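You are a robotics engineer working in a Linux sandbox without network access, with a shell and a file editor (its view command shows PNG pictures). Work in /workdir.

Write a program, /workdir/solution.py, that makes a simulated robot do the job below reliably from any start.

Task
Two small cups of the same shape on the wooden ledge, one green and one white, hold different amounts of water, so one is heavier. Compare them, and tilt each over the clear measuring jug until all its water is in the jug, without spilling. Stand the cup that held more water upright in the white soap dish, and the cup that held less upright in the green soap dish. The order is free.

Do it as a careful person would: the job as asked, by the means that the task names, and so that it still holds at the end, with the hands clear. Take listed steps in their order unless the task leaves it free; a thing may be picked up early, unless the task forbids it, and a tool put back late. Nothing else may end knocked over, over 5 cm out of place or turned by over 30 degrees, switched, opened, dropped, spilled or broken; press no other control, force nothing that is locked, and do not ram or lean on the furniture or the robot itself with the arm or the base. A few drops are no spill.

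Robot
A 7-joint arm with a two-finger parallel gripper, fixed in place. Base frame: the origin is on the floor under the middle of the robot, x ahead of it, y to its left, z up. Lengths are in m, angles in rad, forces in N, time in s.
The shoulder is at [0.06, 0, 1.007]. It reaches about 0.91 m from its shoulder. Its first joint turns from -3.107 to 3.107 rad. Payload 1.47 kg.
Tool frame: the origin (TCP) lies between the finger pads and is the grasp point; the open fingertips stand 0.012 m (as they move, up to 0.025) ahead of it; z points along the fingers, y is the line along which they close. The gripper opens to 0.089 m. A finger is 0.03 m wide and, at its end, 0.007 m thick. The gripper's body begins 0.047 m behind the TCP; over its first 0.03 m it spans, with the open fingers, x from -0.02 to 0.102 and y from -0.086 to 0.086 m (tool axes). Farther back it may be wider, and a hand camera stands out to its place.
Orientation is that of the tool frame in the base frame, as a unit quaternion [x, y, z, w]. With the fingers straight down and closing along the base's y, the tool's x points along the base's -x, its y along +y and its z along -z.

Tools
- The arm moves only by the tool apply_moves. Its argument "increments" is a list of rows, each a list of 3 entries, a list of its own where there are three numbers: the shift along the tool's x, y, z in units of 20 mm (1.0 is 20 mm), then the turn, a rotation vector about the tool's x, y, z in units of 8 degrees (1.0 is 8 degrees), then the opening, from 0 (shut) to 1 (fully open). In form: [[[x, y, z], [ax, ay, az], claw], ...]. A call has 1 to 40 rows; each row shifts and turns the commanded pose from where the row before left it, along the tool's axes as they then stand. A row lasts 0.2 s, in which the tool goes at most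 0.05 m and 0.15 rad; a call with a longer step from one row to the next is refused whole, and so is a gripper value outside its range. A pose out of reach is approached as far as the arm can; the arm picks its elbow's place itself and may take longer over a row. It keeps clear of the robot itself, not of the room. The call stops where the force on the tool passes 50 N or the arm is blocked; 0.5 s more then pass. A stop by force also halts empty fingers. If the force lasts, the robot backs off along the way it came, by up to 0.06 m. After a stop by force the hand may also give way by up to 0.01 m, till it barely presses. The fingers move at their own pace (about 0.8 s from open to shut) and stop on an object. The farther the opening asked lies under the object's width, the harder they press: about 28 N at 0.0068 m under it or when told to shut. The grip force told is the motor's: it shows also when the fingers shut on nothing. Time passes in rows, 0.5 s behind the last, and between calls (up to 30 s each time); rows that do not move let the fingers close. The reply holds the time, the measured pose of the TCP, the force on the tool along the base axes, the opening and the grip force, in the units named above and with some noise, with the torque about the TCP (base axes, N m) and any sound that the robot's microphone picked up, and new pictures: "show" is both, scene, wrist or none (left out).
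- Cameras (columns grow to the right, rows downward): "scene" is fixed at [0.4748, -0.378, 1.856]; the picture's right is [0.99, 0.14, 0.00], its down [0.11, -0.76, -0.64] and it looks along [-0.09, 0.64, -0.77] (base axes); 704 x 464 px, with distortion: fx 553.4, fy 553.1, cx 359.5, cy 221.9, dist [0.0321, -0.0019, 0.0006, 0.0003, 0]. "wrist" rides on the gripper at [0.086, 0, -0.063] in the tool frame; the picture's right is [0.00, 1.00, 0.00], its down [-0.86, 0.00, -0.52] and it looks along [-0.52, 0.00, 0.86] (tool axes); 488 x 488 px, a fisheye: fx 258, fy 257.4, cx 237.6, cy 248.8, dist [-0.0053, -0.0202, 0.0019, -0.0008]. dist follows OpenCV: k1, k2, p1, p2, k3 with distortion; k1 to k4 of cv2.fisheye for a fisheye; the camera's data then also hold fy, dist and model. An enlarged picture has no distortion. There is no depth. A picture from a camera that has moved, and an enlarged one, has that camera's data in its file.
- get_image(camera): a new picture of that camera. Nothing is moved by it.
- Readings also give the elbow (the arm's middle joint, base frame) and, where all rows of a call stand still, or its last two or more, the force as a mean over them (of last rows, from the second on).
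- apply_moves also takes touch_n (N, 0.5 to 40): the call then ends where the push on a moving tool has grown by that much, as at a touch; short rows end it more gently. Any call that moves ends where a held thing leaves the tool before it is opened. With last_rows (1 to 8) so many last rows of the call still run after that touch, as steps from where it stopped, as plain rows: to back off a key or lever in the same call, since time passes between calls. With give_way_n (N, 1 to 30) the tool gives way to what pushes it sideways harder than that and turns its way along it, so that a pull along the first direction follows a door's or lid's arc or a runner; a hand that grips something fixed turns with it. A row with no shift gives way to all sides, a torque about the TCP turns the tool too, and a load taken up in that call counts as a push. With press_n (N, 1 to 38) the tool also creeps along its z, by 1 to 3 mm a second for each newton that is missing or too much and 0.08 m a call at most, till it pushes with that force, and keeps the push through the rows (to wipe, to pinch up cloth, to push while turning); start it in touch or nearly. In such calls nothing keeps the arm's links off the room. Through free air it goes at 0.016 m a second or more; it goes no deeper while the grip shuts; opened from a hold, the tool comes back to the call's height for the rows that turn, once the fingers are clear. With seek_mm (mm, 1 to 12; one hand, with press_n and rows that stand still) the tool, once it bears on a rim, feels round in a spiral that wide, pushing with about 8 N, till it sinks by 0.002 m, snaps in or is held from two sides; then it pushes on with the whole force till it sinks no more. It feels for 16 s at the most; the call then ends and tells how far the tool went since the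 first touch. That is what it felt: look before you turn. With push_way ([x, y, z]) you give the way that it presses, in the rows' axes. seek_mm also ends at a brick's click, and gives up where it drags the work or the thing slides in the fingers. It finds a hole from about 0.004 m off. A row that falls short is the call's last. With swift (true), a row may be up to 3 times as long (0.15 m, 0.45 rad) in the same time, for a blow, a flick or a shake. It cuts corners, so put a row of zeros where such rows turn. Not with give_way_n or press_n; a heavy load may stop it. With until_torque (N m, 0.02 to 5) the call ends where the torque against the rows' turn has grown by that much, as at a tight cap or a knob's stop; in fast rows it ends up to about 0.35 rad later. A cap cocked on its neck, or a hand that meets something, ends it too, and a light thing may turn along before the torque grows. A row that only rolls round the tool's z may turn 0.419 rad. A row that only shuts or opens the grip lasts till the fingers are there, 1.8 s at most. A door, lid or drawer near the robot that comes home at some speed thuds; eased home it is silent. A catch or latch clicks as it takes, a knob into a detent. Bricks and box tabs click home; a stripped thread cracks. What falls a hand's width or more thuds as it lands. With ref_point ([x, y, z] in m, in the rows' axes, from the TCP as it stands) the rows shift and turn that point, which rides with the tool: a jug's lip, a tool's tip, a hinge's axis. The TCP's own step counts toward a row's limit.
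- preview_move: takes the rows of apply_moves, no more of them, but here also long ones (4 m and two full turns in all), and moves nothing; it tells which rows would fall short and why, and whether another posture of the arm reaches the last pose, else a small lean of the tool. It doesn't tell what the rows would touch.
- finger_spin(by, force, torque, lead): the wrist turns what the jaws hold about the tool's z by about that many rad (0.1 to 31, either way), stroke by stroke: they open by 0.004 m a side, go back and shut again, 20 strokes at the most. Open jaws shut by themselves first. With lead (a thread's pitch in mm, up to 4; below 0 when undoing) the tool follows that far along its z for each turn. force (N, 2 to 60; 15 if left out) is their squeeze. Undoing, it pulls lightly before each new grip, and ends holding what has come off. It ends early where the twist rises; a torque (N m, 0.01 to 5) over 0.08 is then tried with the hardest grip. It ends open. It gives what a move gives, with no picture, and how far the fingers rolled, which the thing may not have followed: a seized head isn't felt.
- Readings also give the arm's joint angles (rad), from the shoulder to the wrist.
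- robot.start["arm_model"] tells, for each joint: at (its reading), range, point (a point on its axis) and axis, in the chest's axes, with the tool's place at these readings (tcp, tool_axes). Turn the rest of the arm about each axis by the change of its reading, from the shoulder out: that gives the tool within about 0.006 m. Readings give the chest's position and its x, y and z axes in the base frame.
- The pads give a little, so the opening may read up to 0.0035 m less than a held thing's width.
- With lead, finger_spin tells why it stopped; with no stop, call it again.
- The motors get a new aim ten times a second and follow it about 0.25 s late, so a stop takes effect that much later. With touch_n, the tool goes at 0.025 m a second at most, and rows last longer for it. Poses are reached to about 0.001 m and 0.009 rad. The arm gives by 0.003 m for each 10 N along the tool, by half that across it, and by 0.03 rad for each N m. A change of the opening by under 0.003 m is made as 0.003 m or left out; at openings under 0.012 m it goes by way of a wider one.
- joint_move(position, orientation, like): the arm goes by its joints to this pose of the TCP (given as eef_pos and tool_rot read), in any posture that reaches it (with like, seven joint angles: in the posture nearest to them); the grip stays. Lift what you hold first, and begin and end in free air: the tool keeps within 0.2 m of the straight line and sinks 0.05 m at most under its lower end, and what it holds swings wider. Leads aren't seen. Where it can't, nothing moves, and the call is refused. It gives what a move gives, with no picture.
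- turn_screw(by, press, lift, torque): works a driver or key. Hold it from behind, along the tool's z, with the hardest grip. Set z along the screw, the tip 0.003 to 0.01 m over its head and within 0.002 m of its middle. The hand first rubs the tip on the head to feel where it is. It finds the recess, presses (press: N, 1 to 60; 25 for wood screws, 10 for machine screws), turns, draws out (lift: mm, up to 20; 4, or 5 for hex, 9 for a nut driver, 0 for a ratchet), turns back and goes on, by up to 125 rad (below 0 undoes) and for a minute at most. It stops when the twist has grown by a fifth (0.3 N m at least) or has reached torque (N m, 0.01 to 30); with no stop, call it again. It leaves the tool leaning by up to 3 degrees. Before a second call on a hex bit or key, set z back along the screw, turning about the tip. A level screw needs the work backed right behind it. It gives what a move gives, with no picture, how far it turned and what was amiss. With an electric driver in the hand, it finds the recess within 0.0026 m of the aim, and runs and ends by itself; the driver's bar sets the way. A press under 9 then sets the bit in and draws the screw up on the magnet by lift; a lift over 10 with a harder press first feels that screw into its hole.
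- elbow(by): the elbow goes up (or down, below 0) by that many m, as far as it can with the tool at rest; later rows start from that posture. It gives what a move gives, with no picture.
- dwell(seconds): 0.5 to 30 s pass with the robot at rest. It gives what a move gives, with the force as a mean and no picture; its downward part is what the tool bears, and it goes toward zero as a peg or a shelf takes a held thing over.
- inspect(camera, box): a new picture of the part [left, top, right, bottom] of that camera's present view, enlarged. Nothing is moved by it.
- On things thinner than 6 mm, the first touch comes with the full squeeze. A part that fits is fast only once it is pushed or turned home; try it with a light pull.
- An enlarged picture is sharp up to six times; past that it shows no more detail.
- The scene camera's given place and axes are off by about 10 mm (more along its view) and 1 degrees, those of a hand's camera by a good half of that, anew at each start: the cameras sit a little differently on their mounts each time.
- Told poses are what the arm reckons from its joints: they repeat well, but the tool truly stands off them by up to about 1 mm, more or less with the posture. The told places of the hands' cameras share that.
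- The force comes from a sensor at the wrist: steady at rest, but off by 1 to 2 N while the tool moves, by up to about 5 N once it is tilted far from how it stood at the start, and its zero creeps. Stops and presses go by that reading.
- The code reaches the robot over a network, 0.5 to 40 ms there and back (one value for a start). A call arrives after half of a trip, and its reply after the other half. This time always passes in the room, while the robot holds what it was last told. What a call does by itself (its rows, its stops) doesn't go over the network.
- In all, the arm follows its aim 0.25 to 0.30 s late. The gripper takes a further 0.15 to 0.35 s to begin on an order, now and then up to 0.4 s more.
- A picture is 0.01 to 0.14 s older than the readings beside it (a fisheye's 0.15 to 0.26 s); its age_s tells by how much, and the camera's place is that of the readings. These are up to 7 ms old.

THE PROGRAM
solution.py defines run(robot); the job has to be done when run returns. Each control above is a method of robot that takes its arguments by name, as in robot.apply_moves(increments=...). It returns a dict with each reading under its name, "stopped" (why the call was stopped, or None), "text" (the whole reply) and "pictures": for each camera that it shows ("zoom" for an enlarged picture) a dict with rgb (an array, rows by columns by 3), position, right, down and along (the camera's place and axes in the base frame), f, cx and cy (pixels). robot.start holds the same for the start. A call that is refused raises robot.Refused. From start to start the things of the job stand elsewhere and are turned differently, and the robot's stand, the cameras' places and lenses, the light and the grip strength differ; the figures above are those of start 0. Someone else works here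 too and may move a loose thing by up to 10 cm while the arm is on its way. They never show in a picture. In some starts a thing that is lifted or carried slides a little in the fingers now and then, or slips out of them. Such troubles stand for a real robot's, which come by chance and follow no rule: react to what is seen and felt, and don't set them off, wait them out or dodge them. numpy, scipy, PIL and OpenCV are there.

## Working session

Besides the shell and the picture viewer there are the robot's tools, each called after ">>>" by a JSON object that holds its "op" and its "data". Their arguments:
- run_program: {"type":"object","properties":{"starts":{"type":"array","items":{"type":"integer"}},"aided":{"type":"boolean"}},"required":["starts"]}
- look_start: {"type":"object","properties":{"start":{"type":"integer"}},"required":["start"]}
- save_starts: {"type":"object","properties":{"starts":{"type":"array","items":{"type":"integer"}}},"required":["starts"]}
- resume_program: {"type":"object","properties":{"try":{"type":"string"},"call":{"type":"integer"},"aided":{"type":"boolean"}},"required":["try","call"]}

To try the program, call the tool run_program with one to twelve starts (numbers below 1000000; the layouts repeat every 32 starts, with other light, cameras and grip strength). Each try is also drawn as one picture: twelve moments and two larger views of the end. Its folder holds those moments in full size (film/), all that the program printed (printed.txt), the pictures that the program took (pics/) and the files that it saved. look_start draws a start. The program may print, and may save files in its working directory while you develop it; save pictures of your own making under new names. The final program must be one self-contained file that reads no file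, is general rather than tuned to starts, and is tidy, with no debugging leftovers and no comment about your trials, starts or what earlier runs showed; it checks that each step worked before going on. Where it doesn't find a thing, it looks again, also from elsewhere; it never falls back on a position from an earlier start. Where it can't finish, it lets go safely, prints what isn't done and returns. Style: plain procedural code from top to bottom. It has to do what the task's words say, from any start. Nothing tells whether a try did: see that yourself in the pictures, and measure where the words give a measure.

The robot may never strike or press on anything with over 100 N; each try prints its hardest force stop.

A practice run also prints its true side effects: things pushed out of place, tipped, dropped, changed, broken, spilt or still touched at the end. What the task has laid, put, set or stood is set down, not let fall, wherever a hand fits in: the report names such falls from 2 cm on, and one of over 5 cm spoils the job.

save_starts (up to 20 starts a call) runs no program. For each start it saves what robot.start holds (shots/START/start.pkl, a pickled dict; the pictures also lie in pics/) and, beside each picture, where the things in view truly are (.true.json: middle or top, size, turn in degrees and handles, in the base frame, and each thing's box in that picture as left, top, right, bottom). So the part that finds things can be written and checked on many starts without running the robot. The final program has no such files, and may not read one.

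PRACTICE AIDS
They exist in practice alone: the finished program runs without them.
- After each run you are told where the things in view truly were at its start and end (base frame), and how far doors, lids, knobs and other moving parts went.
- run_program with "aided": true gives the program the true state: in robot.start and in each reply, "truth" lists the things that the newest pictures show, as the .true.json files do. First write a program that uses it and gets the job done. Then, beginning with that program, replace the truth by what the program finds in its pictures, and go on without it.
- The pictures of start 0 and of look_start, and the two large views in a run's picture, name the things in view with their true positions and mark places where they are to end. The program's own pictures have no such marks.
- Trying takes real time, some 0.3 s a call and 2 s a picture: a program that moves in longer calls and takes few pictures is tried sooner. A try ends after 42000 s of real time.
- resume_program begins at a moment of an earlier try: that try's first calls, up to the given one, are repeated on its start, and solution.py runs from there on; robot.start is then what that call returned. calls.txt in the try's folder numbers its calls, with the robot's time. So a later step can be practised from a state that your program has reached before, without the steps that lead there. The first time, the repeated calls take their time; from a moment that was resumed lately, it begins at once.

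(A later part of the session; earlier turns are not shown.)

View /workdir/pics/m_scene6.png

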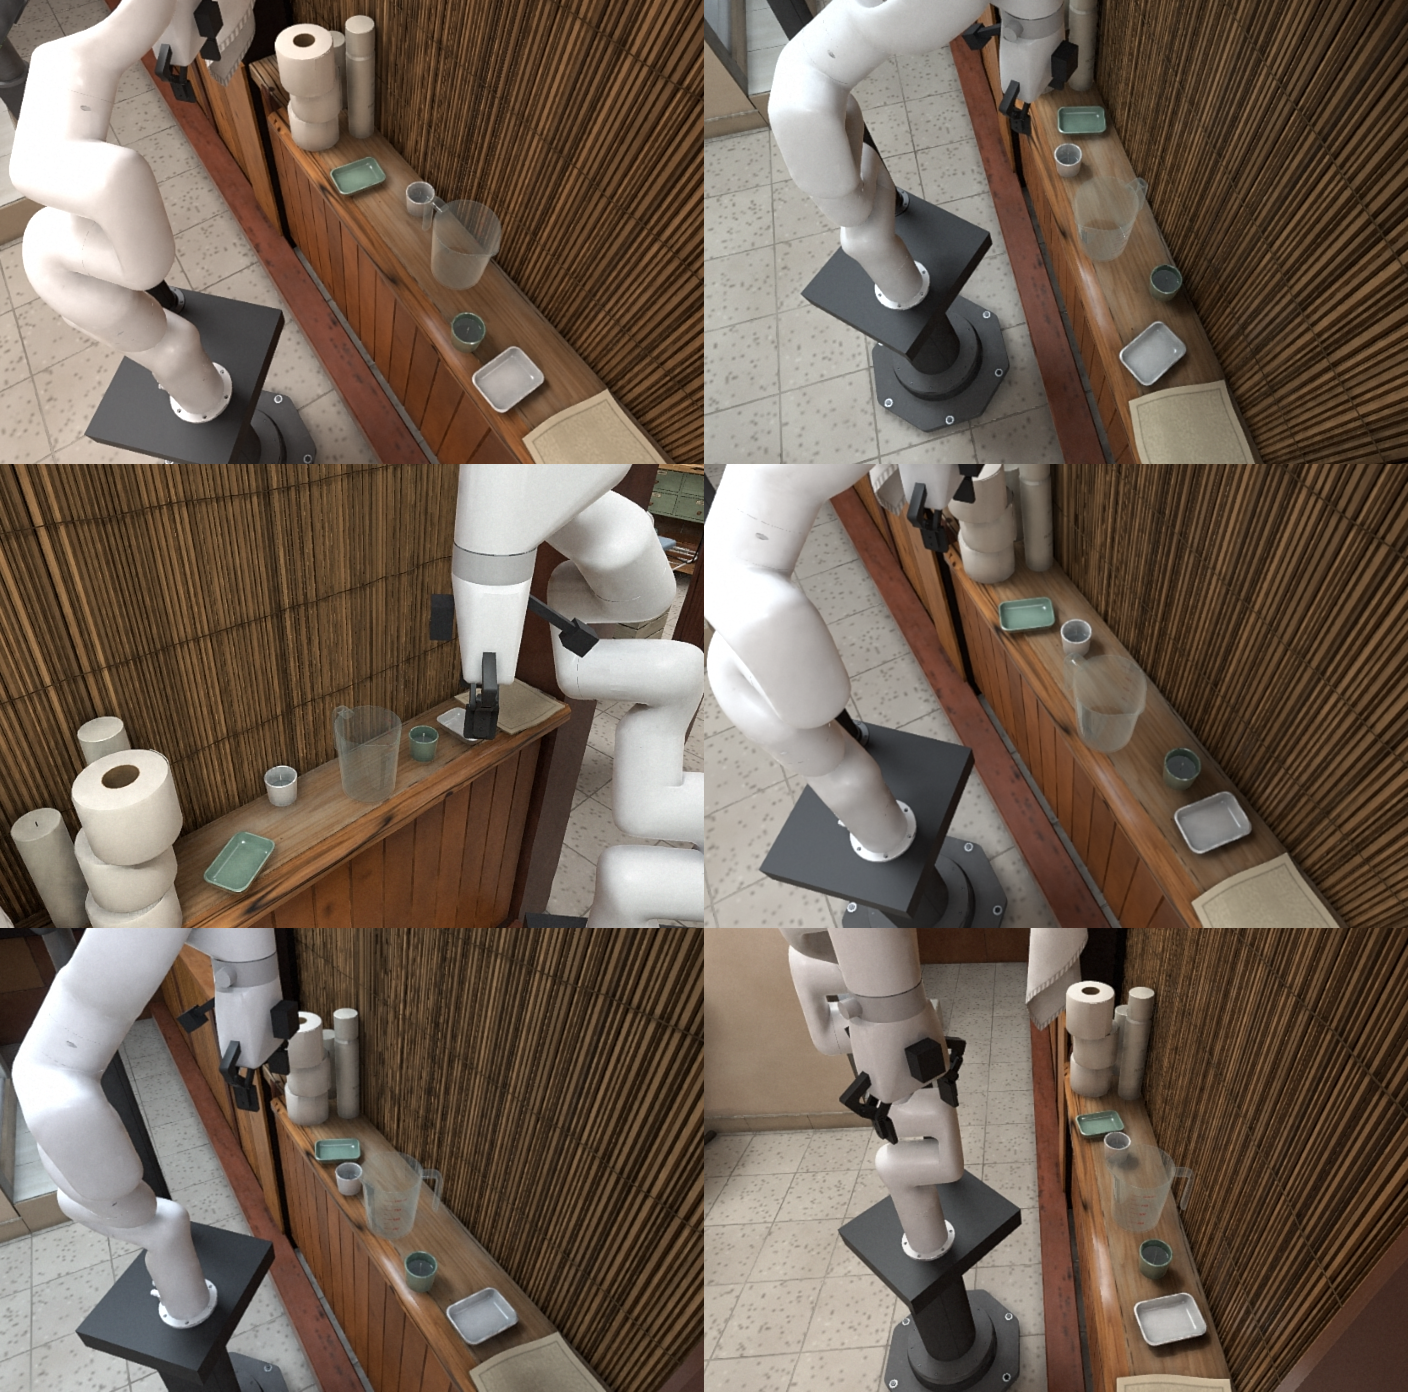

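View /workdir/pics/m_wrist0.png

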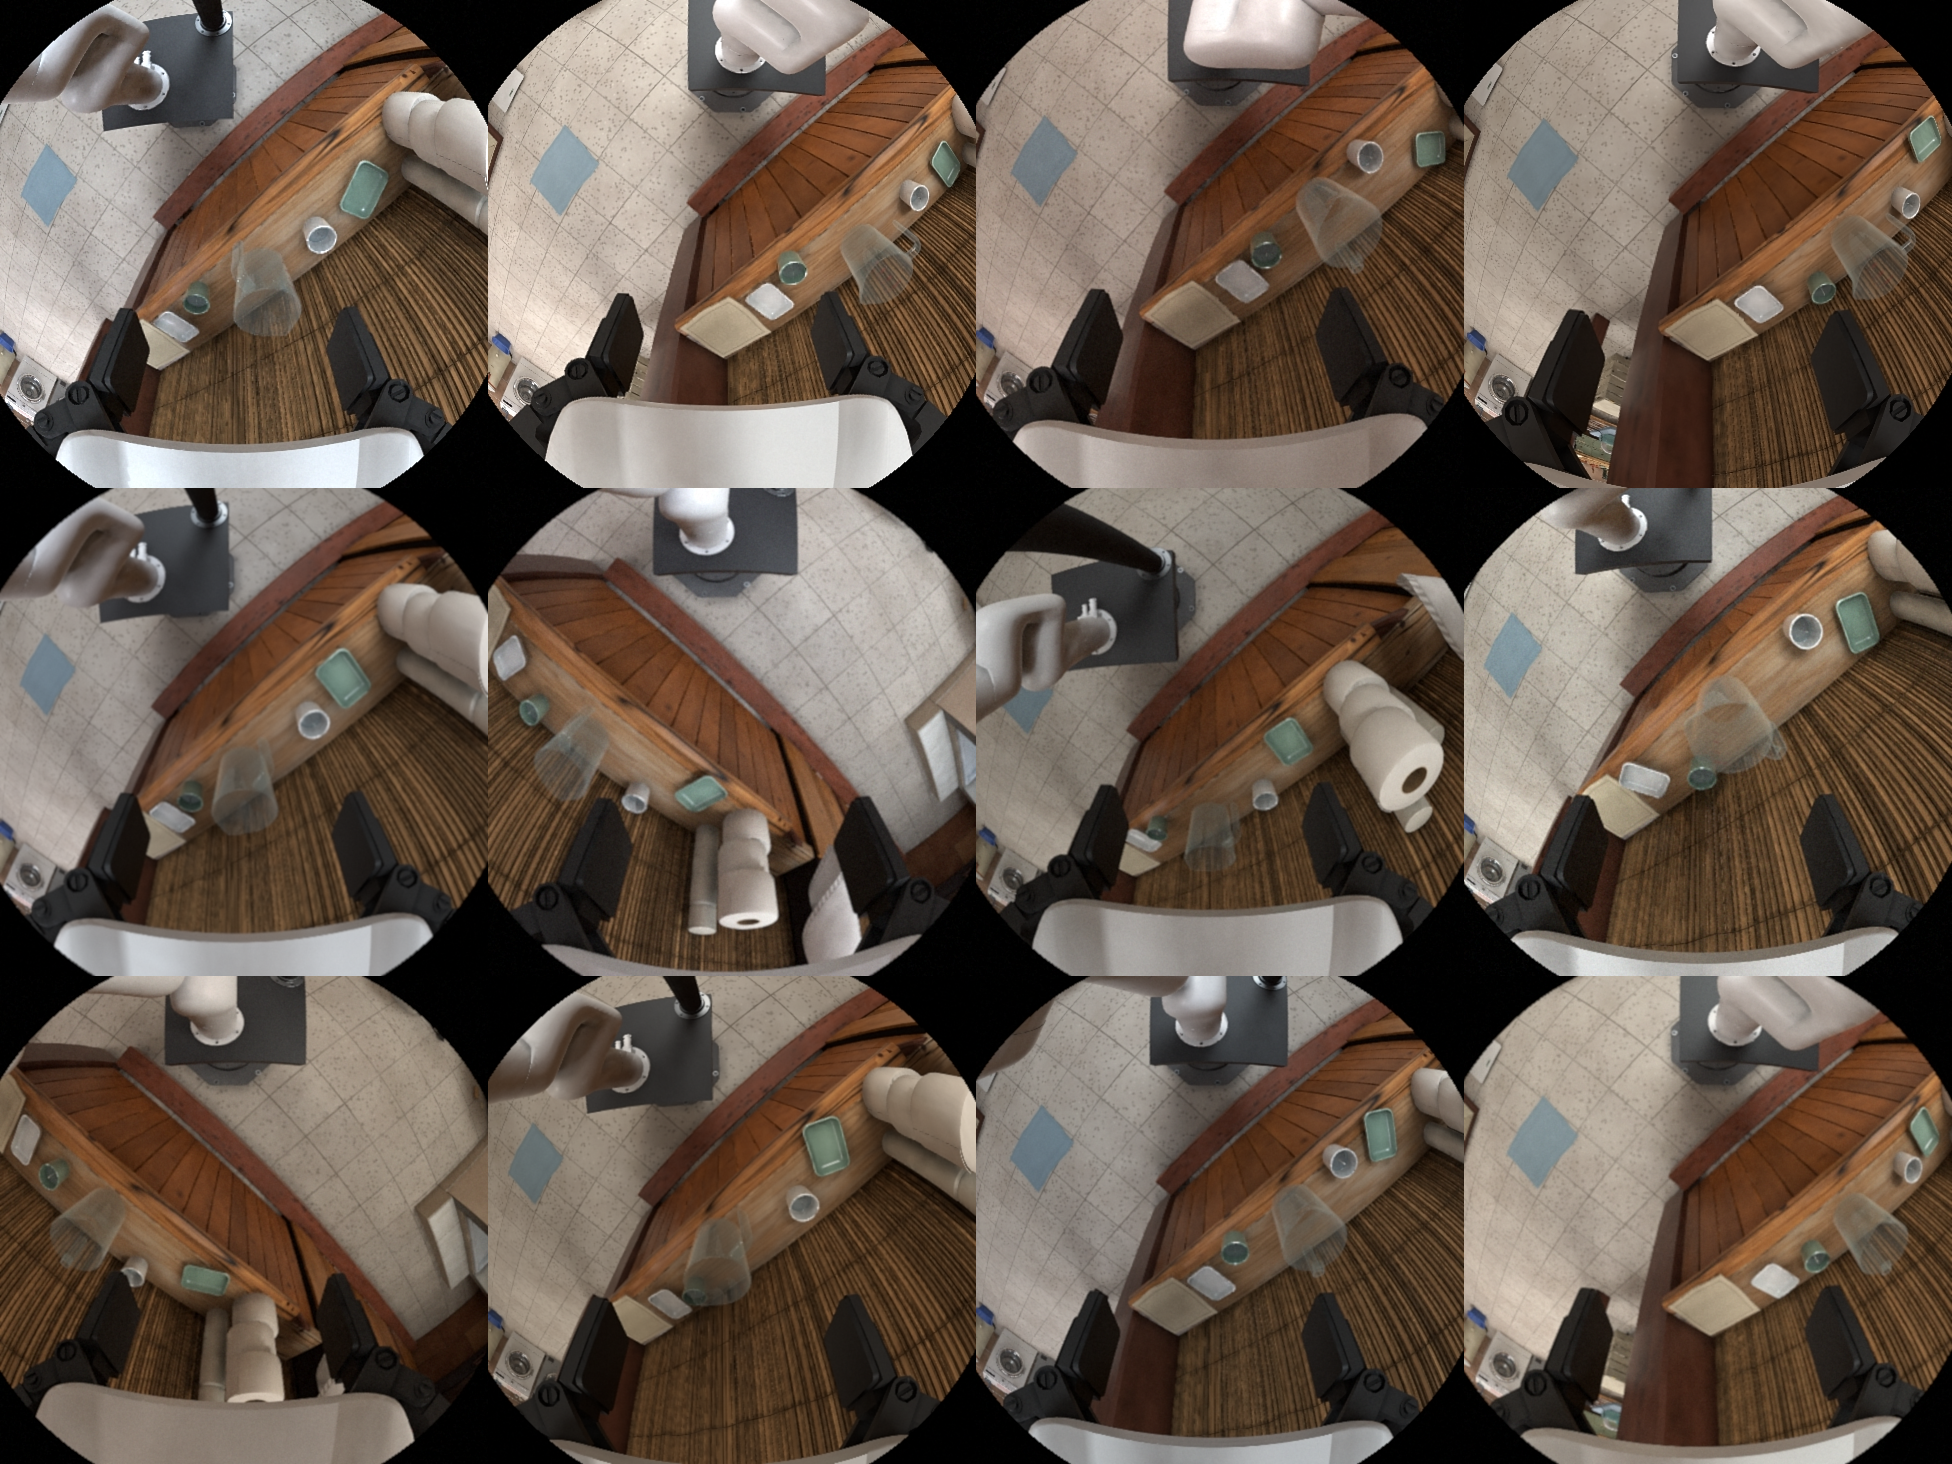

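```bash
cd /workdir; cat > lay.py <<'E'
import pickle,json
import numpy as np
from scipy.spatial.transform import Rotation as R
np.set_printoptions(precision=3,suppress=True,linewidth=200)
for s in range(20):
    d=pickle.load(open(f'shots/{s}/start.pkl','rb'))
    T=[];seen=[]
    for c in ('scene','wrist'):
        for t in json.load(open(f'shots/{s}/pics/000_{c}.true.json'))['things']:
            if t['centre'] in seen: continue
            seen.append(t['centre']);T.append(t)
    jug=[t for t in T if 'jug' in t['name']][0]
    a=np.radians(45 if jug['centre'][1]>0 else -45)
    n=np.array([np.cos(a),np.sin(a)]);u=np.array([-n[1],n[0]])
    out=f'{s:2d} {np.degrees(a):3.0f} '
    for t in T:
        if t['name'] in('candle cup','measuring jug','soap dish','air freshener can'):
            c=np.array(t['centre'][:2]); out+=f"| {t['name'].split()[-1]} {c@n:.3f} {c@u:6.3f} "+(f"{(t['yaw']-np.degrees(a)+180)%360-180:4.0f}" if t['name'][0] in 'ms' else '')
    print(out)
for s in range(20):
    d=pickle.load(open(f'shots/{s}/start.pkl','rb'))
    w=d['pictures']['wrist'];Rt=R.from_quat(d['tool_rot']).as_matrix()
    print(s,Rt.T@(w['position']-d['eef_pos']),Rt.T@w['along'],Rt.T@w['right'],w['cx'],w['cy'],w['fy'],w['dist'],d['opening'])
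E
python3 lay.py
```

```text
 0  45 | cup 0.468 -0.281 | jug 0.508 -0.129  168| dish 0.500 -0.409    0| cup 0.532  0.011 | dish 0.528  0.139  116| can 0.574  0.264 
 1  45 | cup 0.449 -0.310 | jug 0.535 -0.145   92| dish 0.500 -0.409    0| cup 0.515  0.014 | dish 0.529  0.151   16
 2  45 | cup 0.414 -0.302 | jug 0.436 -0.161  -14| dish 0.450 -0.392    0| cup 0.396 -0.030 | dish 0.502  0.146 -118
 3  45 | cup 0.558 -0.274 | jug 0.510 -0.135   90| dish 0.500 -0.409    0| cup 0.521  0.005 | dish 0.440  0.143   87
 4  45 | cup 0.480 -0.301 | jug 0.508 -0.149  112| dish 0.500 -0.409    0| cup 0.516  0.020 | dish 0.500  0.120    0| can 0.574  0.264 
 5 -45 | cup 0.561  0.025 | jug 0.522  0.165 -162| dish 0.515 -0.105  150| cup 0.581  0.344 | dish 0.467  0.448  171
 6  45 | cup 0.504 -0.288 | jug 0.581 -0.146   96| dish 0.515 -0.388    3| cup 0.607  0.003 | dish 0.534  0.134  173| can 0.624  0.265 
 7  45 | cup 0.563 -0.293 | jug 0.498 -0.148   22| dish 0.494 -0.409   23| cup 0.470  0.040 | dish 0.535  0.148  165
 8 -45 | cup 0.502  0.013 | jug 0.515  0.158   -1| dish 0.500 -0.110    0| cup 0.580  0.303 | dish 0.481  0.443  119
 9  45 | cup 0.533 -0.294 | jug 0.471 -0.136  103| dish 0.526 -0.392  172| cup 0.524  0.037 | dish 0.472  0.148  -21
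10  45 | cup 0.450 -0.340 | jug 0.489 -0.192  -24| dish 0.500 -0.460    0| cup 0.445 -0.052 | dish 0.470  0.064  156
11  45 | cup 0.525 -0.277 | jug 0.530 -0.149   -8| dish 0.528 -0.389    9| cup 0.501  0.027 | dish 0.475  0.127 -171
12 -45 | cup 0.525 -0.245 | jug 0.488 -0.093 -158| dish 0.551 -0.349   -6| cup 0.575  0.074 | dish 0.503  0.203 -169
13  45 | cup 0.523 -0.335 | jug 0.511 -0.173   90| dish 0.552 -0.443   14| cup 0.480 -0.037 | dish 0.525  0.073  164
14  45 | cup 0.494 -0.290 | jug 0.560 -0.136   90| dish 0.573 -0.405  152| cup 0.579  0.009 | dish 0.586  0.163 -170
15  45 | cup 0.666 -0.273 | jug 0.609 -0.117    2| dish 0.648 -0.407   26| cup 0.680  0.022 | dish 0.578  0.150  146
16  45 | cup 0.512 -0.303 | jug 0.534 -0.127   -9| dish 0.599 -0.405  -10| cup 0.530  0.016 | dish 0.539  0.168   21
17  45 | cup 0.546 -0.281 | jug 0.501 -0.101  172| dish 0.459 -0.387 -176| cup 0.507  0.035 | dish 0.507  0.149   25| can 0.574  0.264 
18  45 | cup 0.449 -0.245 | jug 0.510 -0.095  161| dish 0.500 -0.360    0| cup 0.515  0.075 | dish 0.465  0.179  178
19  45 | cup 0.436 -0.334 | jug 0.510 -0.179   -6| dish 0.530 -0.420    0| cup 0.513 -0.047 | dish 0.481  0.103 -139
0 [ 0.086  0.    -0.064] [-0.516 -0.002  0.857] [-0.002  1.     0.002] 237.6 248.8 257.4 [-0.005 -0.02   0.002 -0.001] 0.0889
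1 [ 0.085  0.    -0.062] [-0.516 -0.     0.857] [-0.001  1.     0.   ] 237.6 248.8 257.4 [-0.005 -0.02   0.002 -0.001] 0.0887
2 [ 0.086  0.    -0.064] [-0.517  0.     0.856] [ 0.  1. -0.] 237.6 248.8 257.4 [-0.005 -0.02   0.002 -0.001] 0.0888
3 [ 0.086  0.001 -0.064] [-0.516 -0.001  0.856] [-0.  1.  0.] 237.6 248.8 257.4 [-0.005 -0.02   0.002 -0.001] 0.0889
4 [ 0.086  0.    -0.064] [-0.518 -0.001  0.855] [0.001 1.    0.002] 237.6 248.8 257.4 [-0.005 -0.02   0.002 -0.001] 0.0889
5 [ 0.086  0.    -0.064] [-0.518  0.002  0.855] [-0.001  1.    -0.003] 237.6 248.8 257.4 [-0.005 -0.02   0.002 -0.001] 0.0889
6 [ 0.086  0.    -0.064] [-0.516  0.     0.856] [ 0.  1. -0.] 237.6 248.8 257.4 [-0.005 -0.02   0.002 -0.001] 0.0889
7 [ 0.087  0.    -0.064] [-0.518  0.     0.855] [0.001 1.    0.   ] 237.6 248.8 257.4 [-0.005 -0.02   0.002 -0.001] 0.0888
8 [ 0.086  0.    -0.064] [-0.518  0.     0.856] [-0.001  1.    -0.   ] 237.6 248.8 257.4 [-0.005 -0.02   0.002 -0.001] 0.0887
9 [ 0.087  0.001 -0.064] [-0.517 -0.     0.856] [-0.001  1.    -0.001] 237.6 248.8 257.4 [-0.005 -0.02   0.002 -0.001] 0.0888
10 [ 0.086  0.    -0.064] [-0.517 -0.001  0.856] [-0.001  1.     0.001] 237.6 248.8 257.4 [-0.005 -0.02   0.002 -0.001] 0.0889
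11 [ 0.087  0.    -0.064] [-0.517 -0.001  0.856] [0.002 1.    0.002] 237.6 248.8 257.4 [-0.005 -0.02   0.002 -0.001] 0.0888
12 [ 0.086  0.001 -0.064] [-0.516 -0.001  0.856] [0.    1.    0.002] 237.6 248.8 257.4 [-0.005 -0.02   0.002 -0.001] 0.0888
13 [ 0.086  0.    -0.064] [-0.517  0.     0.856] [-0.     1.    -0.001] 237.6 248.8 257.4 [-0.005 -0.02   0.002 -0.001] 0.0888
14 [ 0.086  0.    -0.064] [-0.517 -0.     0.856] [-0.  1.  0.] 237.6 248.8 257.4 [-0.005 -0.02   0.002 -0.001] 0.0888
15 [ 0.086  0.    -0.064] [-0.518  0.001  0.856] [ 0.002  1.    -0.   ] 237.6 248.8 257.4 [-0.005 -0.02   0.002 -0.001] 0.0888
16 [ 0.085  0.    -0.062] [-0.517  0.     0.856] [ 0.  1. -0.] 237.6 248.8 257.4 [-0.005 -0.02   0.002 -0.001] 0.0887
17 [ 0.086  0.001 -0.064] [-0.517  0.001  0.856] [ 0.001  1.    -0.001] 237.6 248.8 257.4 [-0.005 -0.02   0.002 -0.001] 0.0887
18 [ 0.086  0.    -0.064] [-0.517  0.003  0.856] [ 0.001  1.    -0.002] 237.6 248.8 257.4 [-0.005 -0.02   0.002 -0.001] 0.0888
19 [ 0.086  0.    -0.064] [-0.518 -0.001  0.856] [-0.001  1.     0.   ] 237.6 248.8 257.4 [-0.005 -0.02   0.002 -0.001] 0.0887
```

```bash
cd /workdir; mkdir -p dev; cat > dev/lib0.py <<'E'
import pickle, time, os
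import numpy as np, cv2
from scipy.spatial.transform import Rotation as Rot
np.set_printoptions(precision=4,suppress=True,linewidth=200)
UP=np.array([0,0,1.])
S={}
LOG=[]
def keep(tag,r):
    LOG.append((tag,r)); pickle.dump(LOG,open('log.pkl','wb'))
def note(r):
    if 'eef_pos' in r: S['r']=r
    return r
def pose():
    r=S['r']; return np.array(r['eef_pos']),Rot.from_quat(r['tool_rot']).as_matrix()
def toolR(yaw,pitch,camhigh=False):
    d=np.array([np.cos(yaw),np.sin(yaw),0])
    z=d*np.cos(pitch)-UP*np.sin(pitch)
    x=-d*np.sin(pitch)-UP*np.cos(pitch)
    if camhigh: x=-x
    return np.column_stack([x,np.cross(z,x),z])
def rows_for(path,grip):
    p,R=pose(); rows=[]
    for p1,R1 in path:
        rows.append([list(R.T@(p1-p)/0.02),list(Rot.from_matrix(R.T@R1).as_rotvec()/np.radians(8)),grip]); p,R=p1,R1
    return rows
def line(p0,R0,p1,R1,step=0.03,turn=0.12):
    w=Rot.from_matrix(R0.T@R1).as_rotvec()
    n=int(max(1,np.ceil(np.linalg.norm(p1-p0)/step),np.ceil(np.linalg.norm(w)/turn)))
    return [(p0+(p1-p0)*k/n,R0@Rot.from_rotvec(w*k/n).as_matrix()) for k in range(1,n+1)]
def follow(robot,path,grip,**kw):
    for i in range(0,len(path),40):
        r=note(robot.apply_moves(increments=rows_for(path[i:i+40],grip),**kw))
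        if r['stopped']: print('STOP',r['stopped']); break
    return r
def go(robot,p1,R1,grip,step=0.03,turn=0.12,**kw):
    r=follow(robot,line(*pose(),np.array(p1),R1,step,turn),grip,**kw)
    p,R=pose(); print('go err',p-p1,np.linalg.norm(Rot.from_matrix(R.T@R1).as_rotvec()).round(4),r['joint angles'],r['time'])
    return r
def project(c,P):
    q=(np.atleast_2d(P)-c['position'])@np.array([c['right'],c['down'],c['along']]).T
    if c.get('model')=='fisheye':
        r=np.hypot(q[:,0],q[:,1])+1e-12; t=np.arctan2(r,q[:,2]); k=c['dist']
        xy=q[:,:2]*(t*(1+k[0]*t**2+k[1]*t**4+k[2]*t**6+k[3]*t**8)/r)[:,None]
    else:
        xy=q[:,:2]/q[:,2:]
        if c.get('model')=='radial':
            k=c['dist']; r2=(xy**2).sum(1,keepdims=True); xy=xy*(1+k[0]*r2+k[1]*r2**2)
    return xy*[c['f'],c.get('fy',c['f'])]+[c['cx'],c['cy']]
def zoom(robot,cam,c,P,half):
    x,y=project(c,P)[0]; h,w=c['rgb'].shape[:2]
    x=np.clip(x,half,w-half);y=np.clip(y,half,h-half)
    return robot.inspect(camera=cam,box=[int(x-half),int(y-half),int(x+half),int(y+half)])
E
cat > dev/e1.py <<'E'
def run(robot):
    note(robot.start); T=robot.start['truth']; print(T); print(os.getcwd())
    sc=robot.start['pictures']['scene']
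    for s in (0.5,0.5,0.5,2,2,2,5,5,5):
        r=note(robot.dwell(seconds=s)); print(s,r['time'],r['contact_force'],r['torque'])
    print(r['text'])
    cupw=np.array([0.368,0.384,0.93]);cupg=np.array([0.53,0.132,0.93]);jug=np.array([0.45,0.268,0.93])
    for nm,P in (('cw',cupw),('cg',cupg),('dw',np.array([0.643,0.064,0.92])),('dg',np.array([0.275,0.472,0.92]))):
        r=zoom(robot,'scene',sc,P+UP*0.026,45); keep('z'+nm,r)
    print(r['text'],{k:(v if k!='rgb' else v.shape) for k,v in r['pictures']['zoom'].items()})
    keep('zj',zoom(robot,'scene',sc,jug+UP*0.07,60))
    P=np.array([0.42,0.03,1.2])
    v=P+UP*0.1-sc['position']; v/=np.linalg.norm(v)
    z=-UP+v*v[2]; z/=np.linalg.norm(z)
    for nm,x in (('gy',np.cross(v,z)),('gx',v)):
        R=np.column_stack([x,np.cross(z,x),z]); print(R)
        for g in (1,0.65):
            go(robot,P,R,g); r=go(robot,P,R,g); r=note(robot.dwell(seconds=0.5))
            keep(nm+'pose',r); keep(nm,zoom(robot,'scene',sc,P-z*0.1,125))
    a=np.radians(45)
    go(robot,[0.35,0.2,1.25],toolR(a,np.radians(90)),1)
    R=toolR(a,np.radians(100))
    for nm,P in (('cw',cupw),('j',jug),('cg',cupg)):
        keep('w'+nm,go(robot,P+UP*0.19,R,1,show='wrist'))
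    r=go(robot,cupg+UP*0.11,R,1,show='both');keep('wcg2',r)
    keep('wcg2z',zoom(robot,'wrist',r['pictures']['wrist'],cupg+UP*0.04,80))
    R=toolR(a,np.radians(65))
    go(robot,cupg+UP*0.033-R[:,2]*0.07,R,1)
    keep('pre',go(robot,cupg+UP*0.033,R,1,step=0.01,show='both',touch_n=6))
    for s in (1,2,2):
        r=note(robot.dwell(seconds=s)); print(s,r['time'],r['contact_force'],r['torque'])
    r=note(robot.apply_moves(increments=[[[0,0,0],[0,0,0],0.5]],show='both')); keep('grip',r); print(r['text'])
    r=go(robot,cupg+UP*0.06,R,0.5,step=0.005,show='both'); keep('lift',r); print(r['text']); print(r['truth'])
    for s in (1,2,2,2):
        r=note(robot.dwell(seconds=s)); print(s,r['time'],r['contact_force'],r['torque'])
    keep('liftz',zoom(robot,'scene',sc,cupg+UP*0.08,70))
    r=go(robot,cupg+UP*0.03,R,0.5,step=0.003,touch_n=3); print(r['text'])
    r=note(robot.apply_moves(increments=[[[0,0,0],[0,0,0],1]]))
    for s in (1,2,2):
        r=note(robot.dwell(seconds=s)); print(s,r['time'],r['contact_force'],r['torque'])
    go(robot,cupg+UP*0.033-R[:,2]*0.1,R,1)
E
cat dev/lib0.py dev/e1.py > solution.py
```

```text
(no output)
```

>>> {"op": "run_program", "data": {"starts": [0], "aided": true}}

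```text
start 0: the program ran to its end; ended at 92 s after 54 calls; force stops 0; side effects: none; picture: runs/002_start0/film.png
truly, at the start (base frame, m): candle cup middle [0.53, 0.132, 0.956], turned 104.0 degrees; measuring jug middle [0.45, 0.268, 1.002], turned -147.0 degrees; soap dish middle [0.643, 0.064, 0.941], turned 45.0 degrees; candle cup middle [0.368, 0.384, 0.956], turned 162.0 degrees; soap dish middle [0.275, 0.472, 0.941], turned 161.0 degrees; toilet roll middle [0.127, 0.52, 1.172], turned -25.0 degrees; toilet roll middle [0.13, 0.547, 1.075], turned 25.0 degrees; air freshener can middle [0.219, 0.593, 1.075], turned 105.0 degrees
truly, at the end (base frame, m): candle cup middle [0.53, 0.134, 0.956], turned 105.0 degrees; measuring jug middle [0.45, 0.268, 1.002], turned -147.0 degrees; soap dish middle [0.643, 0.064, 0.941], turned 45.0 degrees; candle cup middle [0.368, 0.384, 0.956], turned 162.0 degrees; soap dish middle [0.275, 0.472, 0.941], turned 161.0 degrees; beige face flannel middle [0.759, -0.044, 0.933], its own corners [[0.887, -0.052, 0.933], [0.771, 0.081, 0.933], [0.636, -0.035, 0.933], [0.753, -0.168, 0.933]], 100% lying open
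ow: [0.203, -0.252, 1.078]
joints allow a turn about the tool's z of: [6.283, -0.175]
chest position: [-0.0, 0.0001, 1.0069]
chest axes: [[1.0, 0.0, 0.0], [0.0, 1.0, 0.0], [0.0, 0.0, 1.0]]
[{'name': 'candle cup', 'centre': [0.53, 0.133, 0.984], 'size': [0.06, 0.06, 0.053], 'yaw': 104.0, 'tilt': 1, 'foot_top_z': [0.957, 1.011]}, {'name': 'measuring jug', 'centre': [0.45, 0.268, 1.002], 'size': [0.173, 0.12, 0.145], 'yaw': -147.0, 'tilt': 0, 'foot_top_z': [0.93, 1.075], 'handles': [[0.383, 0.224, 1.01]]}, {'name': 'soap dish', 'centre': [0.643, 0.064, 0.941], 'size': [0.11, 0.078, 0.022], 'yaw': 45.0, 'tilt': 0, 'foot_top_z': [0.93, 0.952]}, {'name': 'candle cup', 'centre': [0.368, 0.384, 0.956], 'size': [0.06, 0.06, 0.053], 'yaw': 162.0, 'tilt': 0, 'foot_top_z': [0.93, 0.983]}, {'name': 'soap dish', 'centre': [0.275, 0.472, 0.941], 'size': [0.11, 0.078, 0.022], 'yaw': 161.0, 'tilt': 0, 'foot_top_z': [0.93, 0.952]}, {'name': 'beige face flannel', 'centre': [0.759, -0.044, 0.933], 'corners': [[0.636, -0.035, 0.933], [0.753, -0.168, 0.933], [0.887, -0.052, 0.933], [0.771, 0.081, 0.933]], 'top_z': 0.935, 'own_corners': [[0.887, -0.052, 0.933], [0.771, 0.081, 0.933], [0.636, -0.035, 0.933], [0.753, -0.168, 0.933]], 'lies_open': 1.0}]
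1 72.9 [0.0, -0.1, -1.1] [0.02, 0.0, 0.01]
2 75.4 [-0.1, -0.2, -1.3] [0.03, -0.02, 0.0]
2 77.9 [-0.1, -0.1, -1.2] [0.01, -0.01, 0.0]
2 80.5 [0.0, -0.2, -1.2] [0.02, 0.0, 0.0]
STOP stopped in row 10: the force on the tool changed by as much as was asked; the commanded pose now lies on the row's line, as far along as the tool got
go err [0.     0.0006 0.0027] 0.0059 [1.899, -1.449, -1.204, 2.25, -1.358, 1.347, -2.866] 83.2
time: 83.2
eef_pos: [0.53, 0.1326, 0.9627]
tool_rot: [-0.375, 0.901, 0.085, 0.201]
contact_force: [-0.7, -0.2, -0.3]
torque: [0.01, -0.07, -0.01]
opening: 0.0577
grip_force: 27.6
joint angles: [1.899, -1.449, -1.204, 2.25, -1.358, 1.347, -2.866]
elbow: [0.1991, -0.257, 1.062]
joints allow a turn about the tool's z of: [6.283, -0.175]
chest position: [-0.0, 0.0001, 1.0069]
chest axes: [[1.0, 0.0, 0.0], [0.0, 1.0, 0.0], [0.0, 0.0, 1.0]]
stopped in row 10: the force on the tool changed by as much as was asked; the commanded pose now lies on the row's line, as far along as the tool got
1 86.1 [-0.4, -0.1, -0.2] [0.02, -0.06, -0.01]
2 88.6 [-0.4, -0.1, -0.4] [0.03, -0.07, -0.01]
2 91.1 [-0.5, -0.1, -0.3] [0.03, -0.07, -0.01]
go err [-0.0002 -0.0003  0.0004] 0.0042 [1.838, -1.379, -0.97, 2.18, -1.145, 1.504, -2.911] 92.4
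```

```bash
cd /workdir; ls runs/002_start0 runs/002_start0/pics; cut -c1-260 runs/002_start0/printed.txt | grep -v chest | head -90
cat > dev/mont.py <<'E'
import cv2,numpy as np,sys
def mont(ims,cols,size,out):
    t=[]
    for i in ims:
        s=min(size[0]/i.shape[1],size[1]/i.shape[0]); j=cv2.resize(i,None,fx=s,fy=s,interpolation=cv2.INTER_AREA if s<1 else cv2.INTER_CUBIC)
        c=np.zeros((size[1],size[0],3),np.uint8); j=j[:size[1],:size[0]]; c[:j.shape[0],:j.shape[1]]=j; t.append(c)
    while len(t)%cols: t.append(t[0]*0)
    cv2.imwrite(out,np.vstack([np.hstack(t[i:i+cols]) for i in range(0,len(t),cols)]))
if __name__=='__main__':
    mont([cv2.imread(f) for f in sys.argv[5:]],int(sys.argv[2]),(int(sys.argv[3]),int(sys.argv[4])),sys.argv[1])
E
cd dev; python3 -c "
from mont import *
import pickle
L=pickle.load(open('../runs/002_start0/log.pkl','rb'))
g=lambda ts,c:[r['pictures'][c]['rgb'][...,::-1] for t,r in L if t in ts]
mont(g(['zcw','zcg','zdw','zdg','zj','liftz'],'zoom'),3,(450,450),'../pics/a.png')
mont(g(['gx','gy'],'zoom'),2,(700,700),'../pics/b.png')
mont(g(['wcw','wj','wcg','wcg2','pre','lift'],'wrist'),3,(488,488),'../pics/c.png')
"
```

```text
runs/002_start0:
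calls.txt
film
film.png
log.pkl
pics
printed.txt
solution.py

runs/002_start0/pics:
000_scene.json
000_scene.png
000_wrist.json
000_wrist.png
015_zoom.json
015_zoom.png
016_zoom.json
016_zoom.png
017_zoom.json
017_zoom.png
018_zoom.json
018_zoom.png
019_zoom.json
019_zoom.png
023_zoom.json
023_zoom.png
028_zoom.json
028_zoom.png
033_zoom.json
033_zoom.png
037_zoom.json
037_zoom.png
040_wrist.json
040_wrist.png
041_wrist.json
041_wrist.png
042_wrist.json
042_wrist.png
044_scene.json
044_scene.png
044_wrist.json
044_wrist.png
045_zoom.json
045_zoom.png
047_scene.json
047_scene.png
047_wrist.json
047_wrist.png
052_scene.json
052_scene.png
052_wrist.json
052_wrist.png
053_scene.json
053_scene.png
053_wrist.json
053_wrist.png
059_zoom.json
059_zoom.png
[{'name': 'candle cup', 'centre': [0.53, 0.132, 0.956], 'size': [0.06, 0.06, 0.053], 'yaw': 104.0, 'tilt': 0, 'foot_top_z': [0.93, 0.983]}, {'name': 'measuring jug', 'centre': [0.45, 0.268, 1.002], 'size': [0.173, 0.12, 0.145], 'yaw': -147.0, 'tilt': 0, 'foot_
/workdir/runs/002_start0
0.5 1.0 [0.0, -0.1, 0.1] [0.01, 0.0, 0.0]
0.5 2.1 [0.1, 0.1, 0.0] [-0.02, 0.02, 0.0]
0.5 3.1 [0.0, 0.1, 0.1] [-0.01, 0.0, 0.0]
2 5.6 [-0.1, -0.1, 0.1] [0.01, -0.01, 0.0]
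2 8.1 [0.0, 0.0, -0.1] [0.0, 0.0, 0.0]
2 10.7 [-0.1, 0.0, 0.0] [0.0, -0.02, -0.01]
5 16.2 [-0.1, 0.0, 0.0] [0.0, -0.01, -0.01]
5 21.7 [-0.1, -0.1, 0.0] [0.01, -0.01, 0.0]
5 27.2 [0.1, -0.1, 0.0] [0.02, 0.01, 0.0]
time: 27.2
eef_pos: [0.2293, 0.2236, 1.3256]
tool_rot: [0.0, 1.0, 0.0, 0.001]
contact_force: [0.1, -0.1, 0.0]
mean force: [0.01, -0.09, 0.01]
torque: [0.02, 0.01, 0.0]
opening: 0.0889
grip_force: 0.1
joint angles: [0.948, -0.25, -0.016, 1.173, -0.007, 2.22, -2.213]
elbow: [0.0481, -0.0181, 1.304]
5.12 times; it has an f, cx and cy of its own {'position': array([ 0.4748, -0.378 ,  1.856 ]), 'right': array([0.9902, 0.1397, 0.    ]), 'down': array([ 0.107 , -0.7585, -0.6429]), 'along': array([-0.0898,  0.6366, -0.766 ]), 'f': 2833.0, 'cx': 533.3, 'cy': 41
[[-0.9911 -0.0792  0.107 ]
 [-0.1331  0.5898 -0.7965]
 [ 0.     -0.8037 -0.5951]]
go err [-0.0001 -0.0008  0.    ] 0.0037 [0.834, -0.22, -0.155, 1.826, -0.88, 1.983, -2.761] 30.1
go err [-0.0003  0.0006  0.0002] 0.0023 [0.834, -0.22, -0.154, 1.824, -0.878, 1.983, -2.759] 30.8
go err [-0.0002  0.0005  0.0002] 0.0023 [0.834, -0.22, -0.154, 1.824, -0.878, 1.983, -2.759] 33.1
go err [ 0.0001 -0.0002  0.0003] 0.0067 [0.834, -0.218, -0.155, 1.82, -0.876, 1.984, -2.768] 33.9
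[[-0.0792  0.9911  0.107 ]
 [ 0.5898  0.1331 -0.7965]
 [-0.8037  0.     -0.5951]]
go err [ 0.     -0.0003  0.0001] 0.0065 [0.702, -0.227, -0.042, 1.836, -0.86, 1.955, -1.208] 38.3
go err [ 0.0001 -0.0002  0.    ] 0.0033 [0.7, -0.22, -0.044, 1.829, -0.859, 1.96, -1.204] 39.0
go err [ 0.0002  0.     -0.0002] 0.0078 [0.7, -0.215, -0.044, 1.824, -0.857, 1.963, -1.211] 41.3
go err [ 0.0001  0.     -0.0001] 0.0026 [0.7, -0.22, -0.042, 1.829, -0.859, 1.96, -1.204] 42.1
go err [-0.0009  0.001  -0.0001] 0.007 [1.66, -0.358, -0.721, 1.436, -0.26, 1.972, -3.061] 47.7
go err [ 0.0011 -0.01    0.0059] 0.0144 [3.063, -0.672, -1.564, 1.25, -0.607, 1.965, -2.597] 50.0
go err [0.0001 0.0015 0.0008] 0.0068 [2.747, -0.709, -1.47, 1.316, -0.677, 1.991, -2.829] 52.3
go err [-0.0011  0.0004  0.0017] 0.0063 [2.543, -0.876, -1.326, 1.239, -0.927, 2.136, -3.067] 54.1
go err [ 0.0006 -0.001  -0.0011] 0.0071 [2.41, -0.99, -1.333, 1.527, -0.962, 1.967, -2.981] 55.2
go err [-0.0005  0.0008  0.0009] 0.0064 [1.852, -1.398, -1.037, 2.21, -1.201, 1.454, -2.889] 57.0
go err [ 0.0004 -0.0019 -0.0006] 0.0058 [1.895, -1.452, -1.204, 2.25, -1.358, 1.349, -2.871] 61.1
1 62.7 [-0.3, -0.1, 0.1] [0.0, -0.03, -0.01]
2 65.2 [-0.3, 0.0, 0.1] [-0.02, -0.03, -0.01]
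2 67.7 [-0.4, 0.0, 0.1] [-0.02, -0.04, -0.02]
time: 69.6
eef_pos: [0.5305, 0.1299, 0.9626]
tool_rot: [-0.375, 0.901, 0.083, 0.203]
contact_force: [0.3, -0.5, 0.4]
mean force: [0.01, -0.27, 0.24]
torque: [-0.03, -0.08, -0.01]
opening: 0.0577
grip_force: 27.6
joint angles: [1.895, -1.45, -1.204, 2.25, -1.36, 1.349, -2.869]
elbow: [0.198, -0.2578, 1.0611]
joints allow a turn about the tool's z of: [6.283, -0.175]
go err [ 0.0002  0.0003 -0.0003] 0.009 [1.92, -1.401, -1.15, 2.201, -1.295, 1.386, -2.866] 71.3
time: 71.3
eef_pos: [0.5302, 0.1323, 0.9897]
tool_rot: [-0.372, 0.903, 0.08, 0.197]
contact_force: [-0.1, -0.1, -1.2]
torque: [0.01, -0.02, 0.0]
opening: 0.0577
grip_force: 27.5
joint angles: [1.92, -1.401, -1.15, 2.201, -1.295, 1.386, -2.866]
elbow: [0.203, -0.252, 1.078]
joints allow a turn about the tool's z of: [6.283, -0.175]
[{'name': 'candle cup', 'centre': [0.53, 0.133, 0.984], 'size': [0.06, 0.06, 0.053], 'yaw': 104.0, 'tilt': 1, 'foot_top_z': [0.957, 1.011]}, {'name': 'measuring jug', 'centre': [0.45, 0.268, 1.002], 'size': [0.173, 0.12, 0.145], 'yaw': -147.0, 'tilt': 0, 'foot
1 72.9 [0.0, -0.1, -1.1] [0.02, 0.0, 0.01]
2 75.4 [-0.1, -0.2, -1.3] [0.03, -0.02, 0.0]
2 77.9 [-0.1, -0.1, -1.2] [0.01, -0.01, 0.0]
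2 80.5 [0.0, -0.2, -1.2] [0.02, 0.0, 0.0]
STOP stopped in row 10: the force on the tool changed by as much as was asked; the commanded pose now lies on the row's line, as far along as the tool got
go err [0.     0.0006 0.0027] 0.0059 [1.899, -1.449, -1.204, 2.25, -1.358, 1.347, -2.866] 83.2
time: 83.2
eef_pos: [0.53, 0.1326, 0.9627]
tool_rot: [-0.375, 0.901, 0.085, 0.201]
contact_force: [-0.7, -0.2, -0.3]
torque: [0.01, -0.07, -0.01]
opening: 0.0577
grip_force: 27.6
joint angles: [1.899, -1.449, -1.204, 2.25, -1.358, 1.347, -2.866]
elbow: [0.1991, -0.257, 1.062]
joints allow a turn about the tool's z of: [6.283, -0.175]
stopped in row 10: the force on the tool changed by as much as was asked; the commanded pose now lies on the row's line, as far along as the tool got
1 86.1 [-0.4, -0.1, -0.2] [0.02, -0.06, -0.01]
2 88.6 [-0.4, -0.1, -0.4] [0.03, -0.07, -0.01]
2 91.1 [-0.5, -0.1, -0.3] [0.03, -0.07, -0.01]
go err [-0.0002 -0.0003  0.0004] 0.0042 [1.838, -1.379, -0.97, 2.18, -1.145, 1.504, -2.911] 92.4
```

View /workdir/pics/a.png

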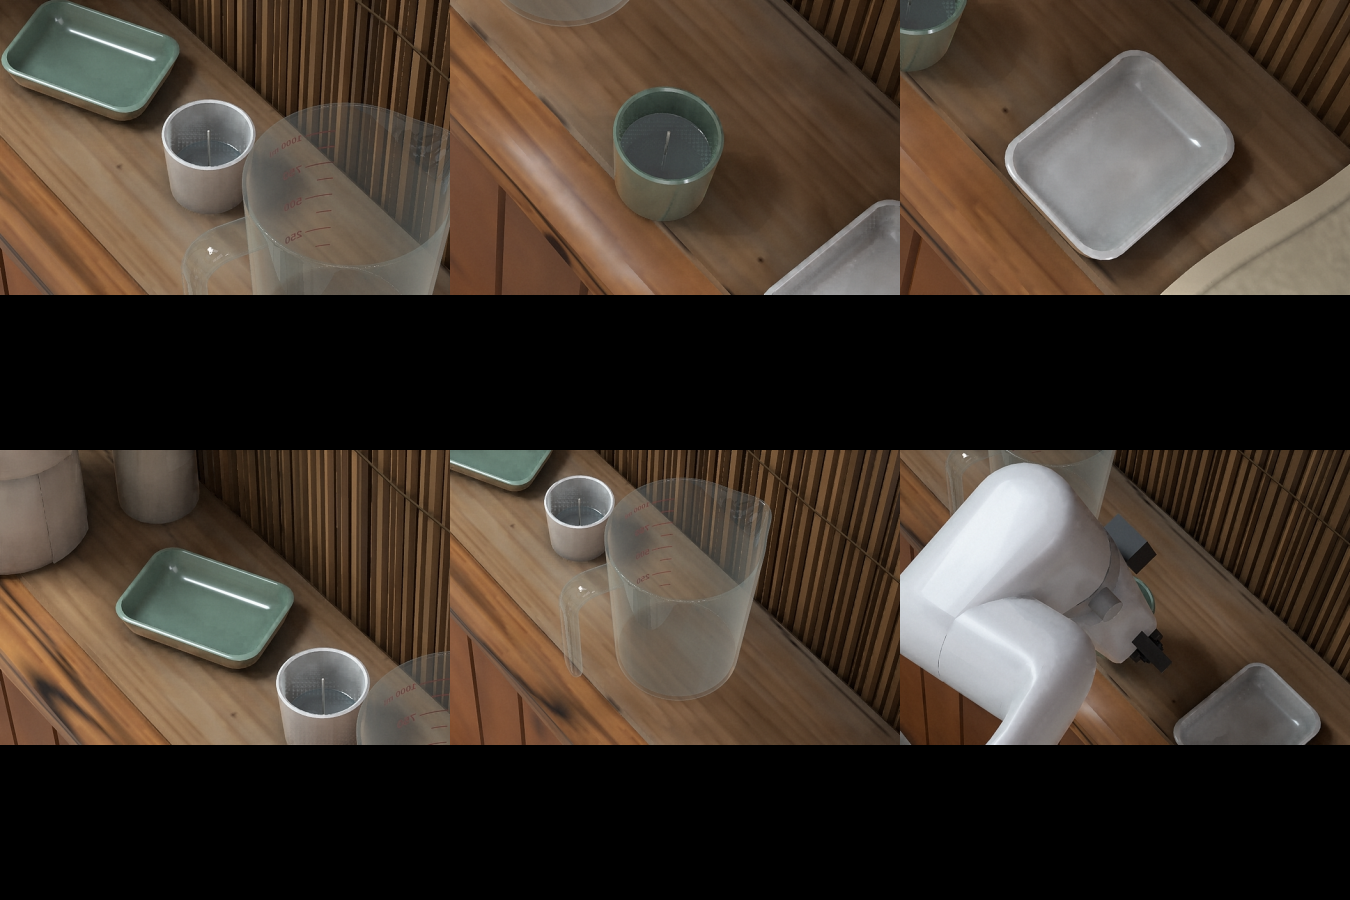

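View /workdir/pics/c.png

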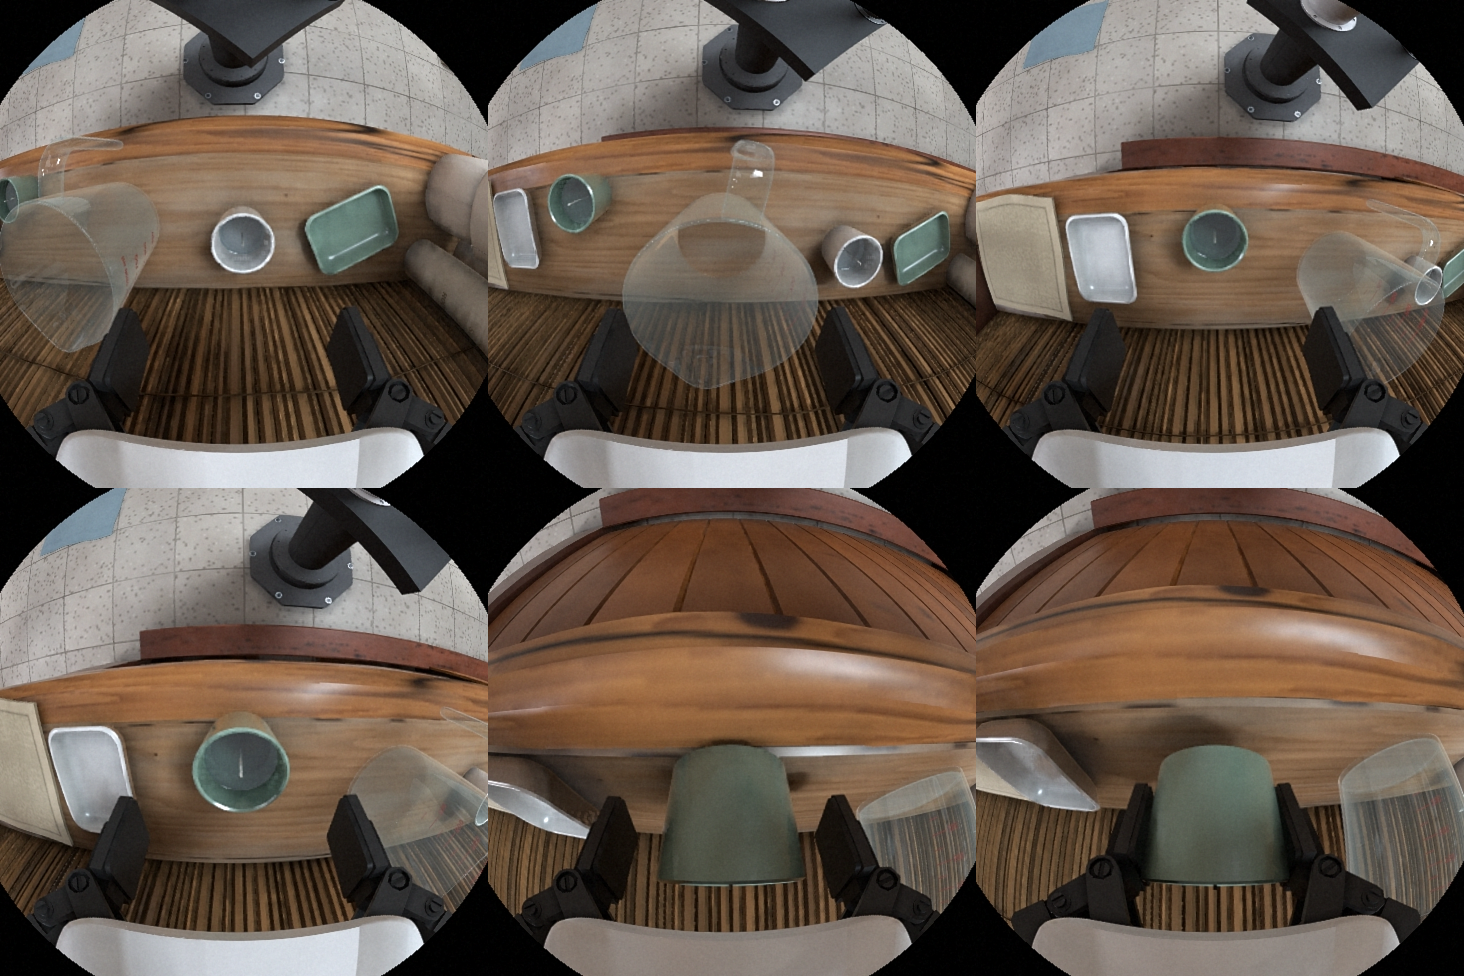

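```bash
cd /workdir/dev; cat > g1.py <<'E'
exec(open('lib0.py').read())
from mont import *
L=pickle.load(open('../runs/002_start0/log.pkl','rb'))
ims=[]
for i,(t,r) in enumerate(L):
    if t in('gx','gy'):
        pr=L[i-1][1]; p=np.array(pr['eef_pos']);R=Rot.from_quat(pr['tool_rot']).as_matrix()
        c=r['pictures']['zoom']; print({k:v for k,v in c.items() if k!='rgb'},c['rgb'].shape)
        ax=R[:,0] if t=='gy' else R[:,1]
        a,z=np.meshgrid(np.arange(-0.13,0.13,0.0005),np.arange(-0.26,0.05,0.0005))
        P=p+a.reshape(-1,1)*ax+z.reshape(-1,1)*R[:,2]
        uv=project(c,P).astype(np.float32).reshape(*a.shape,2)
        im=cv2.remap(c['rgb'],uv[...,0],uv[...,1],cv2.INTER_CUBIC)[...,::-1].copy()
        im=(255*(im/255.)**0.6).astype(np.uint8)
        for k in range(-12,13,2):
            x=int((k/100+0.13)/0.0005); im[::3,x]=(0,255,255) if k else (0,0,255); cv2.putText(im,str(k),(x-8,12),0,0.4,(255,0,0))
        for k in range(-24,5,2):
            y=int((k/100+0.26)/0.0005); im[y,::3]=(0,255,255) if k else (0,0,255); cv2.putText(im,str(k),(0,y),0,0.4,(255,0,0))
        ims.append(im)
mont(ims[:1]+ims[2:],3,(520,620),'../pics/b.png')
E
python3 g1.py
```

```text
{'position': array([ 0.4748, -0.378 ,  1.856 ]), 'right': array([0.9902, 0.1397, 0.    ]), 'down': array([ 0.107 , -0.7585, -0.6429]), 'along': array([-0.0898,  0.6366, -0.766 ]), 'f': 1021.0, 'cx': 349.3, 'cy': 222.9, 'age_s': 0.045} (461, 704, 3)
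{'position': array([ 0.4748, -0.378 ,  1.856 ]), 'right': array([0.9902, 0.1397, 0.    ]), 'down': array([ 0.107 , -0.7585, -0.6429]), 'along': array([-0.0898,  0.6366, -0.766 ]), 'f': 1021.0, 'cx': 349.3, 'cy': 222.9, 'age_s': 0.093} (461, 704, 3)
{'position': array([ 0.4748, -0.378 ,  1.856 ]), 'right': array([0.9902, 0.1397, 0.    ]), 'down': array([ 0.107 , -0.7585, -0.6429]), 'along': array([-0.0898,  0.6366, -0.766 ]), 'f': 1021.0, 'cx': 349.3, 'cy': 222.9, 'age_s': 0.048} (461, 704, 3)
{'position': array([ 0.4748, -0.378 ,  1.856 ]), 'right': array([0.9902, 0.1397, 0.    ]), 'down': array([ 0.107 , -0.7585, -0.6429]), 'along': array([-0.0898,  0.6366, -0.766 ]), 'f': 1021.0, 'cx': 349.3, 'cy': 222.9, 'age_s': 0.087} (461, 704, 3)
```

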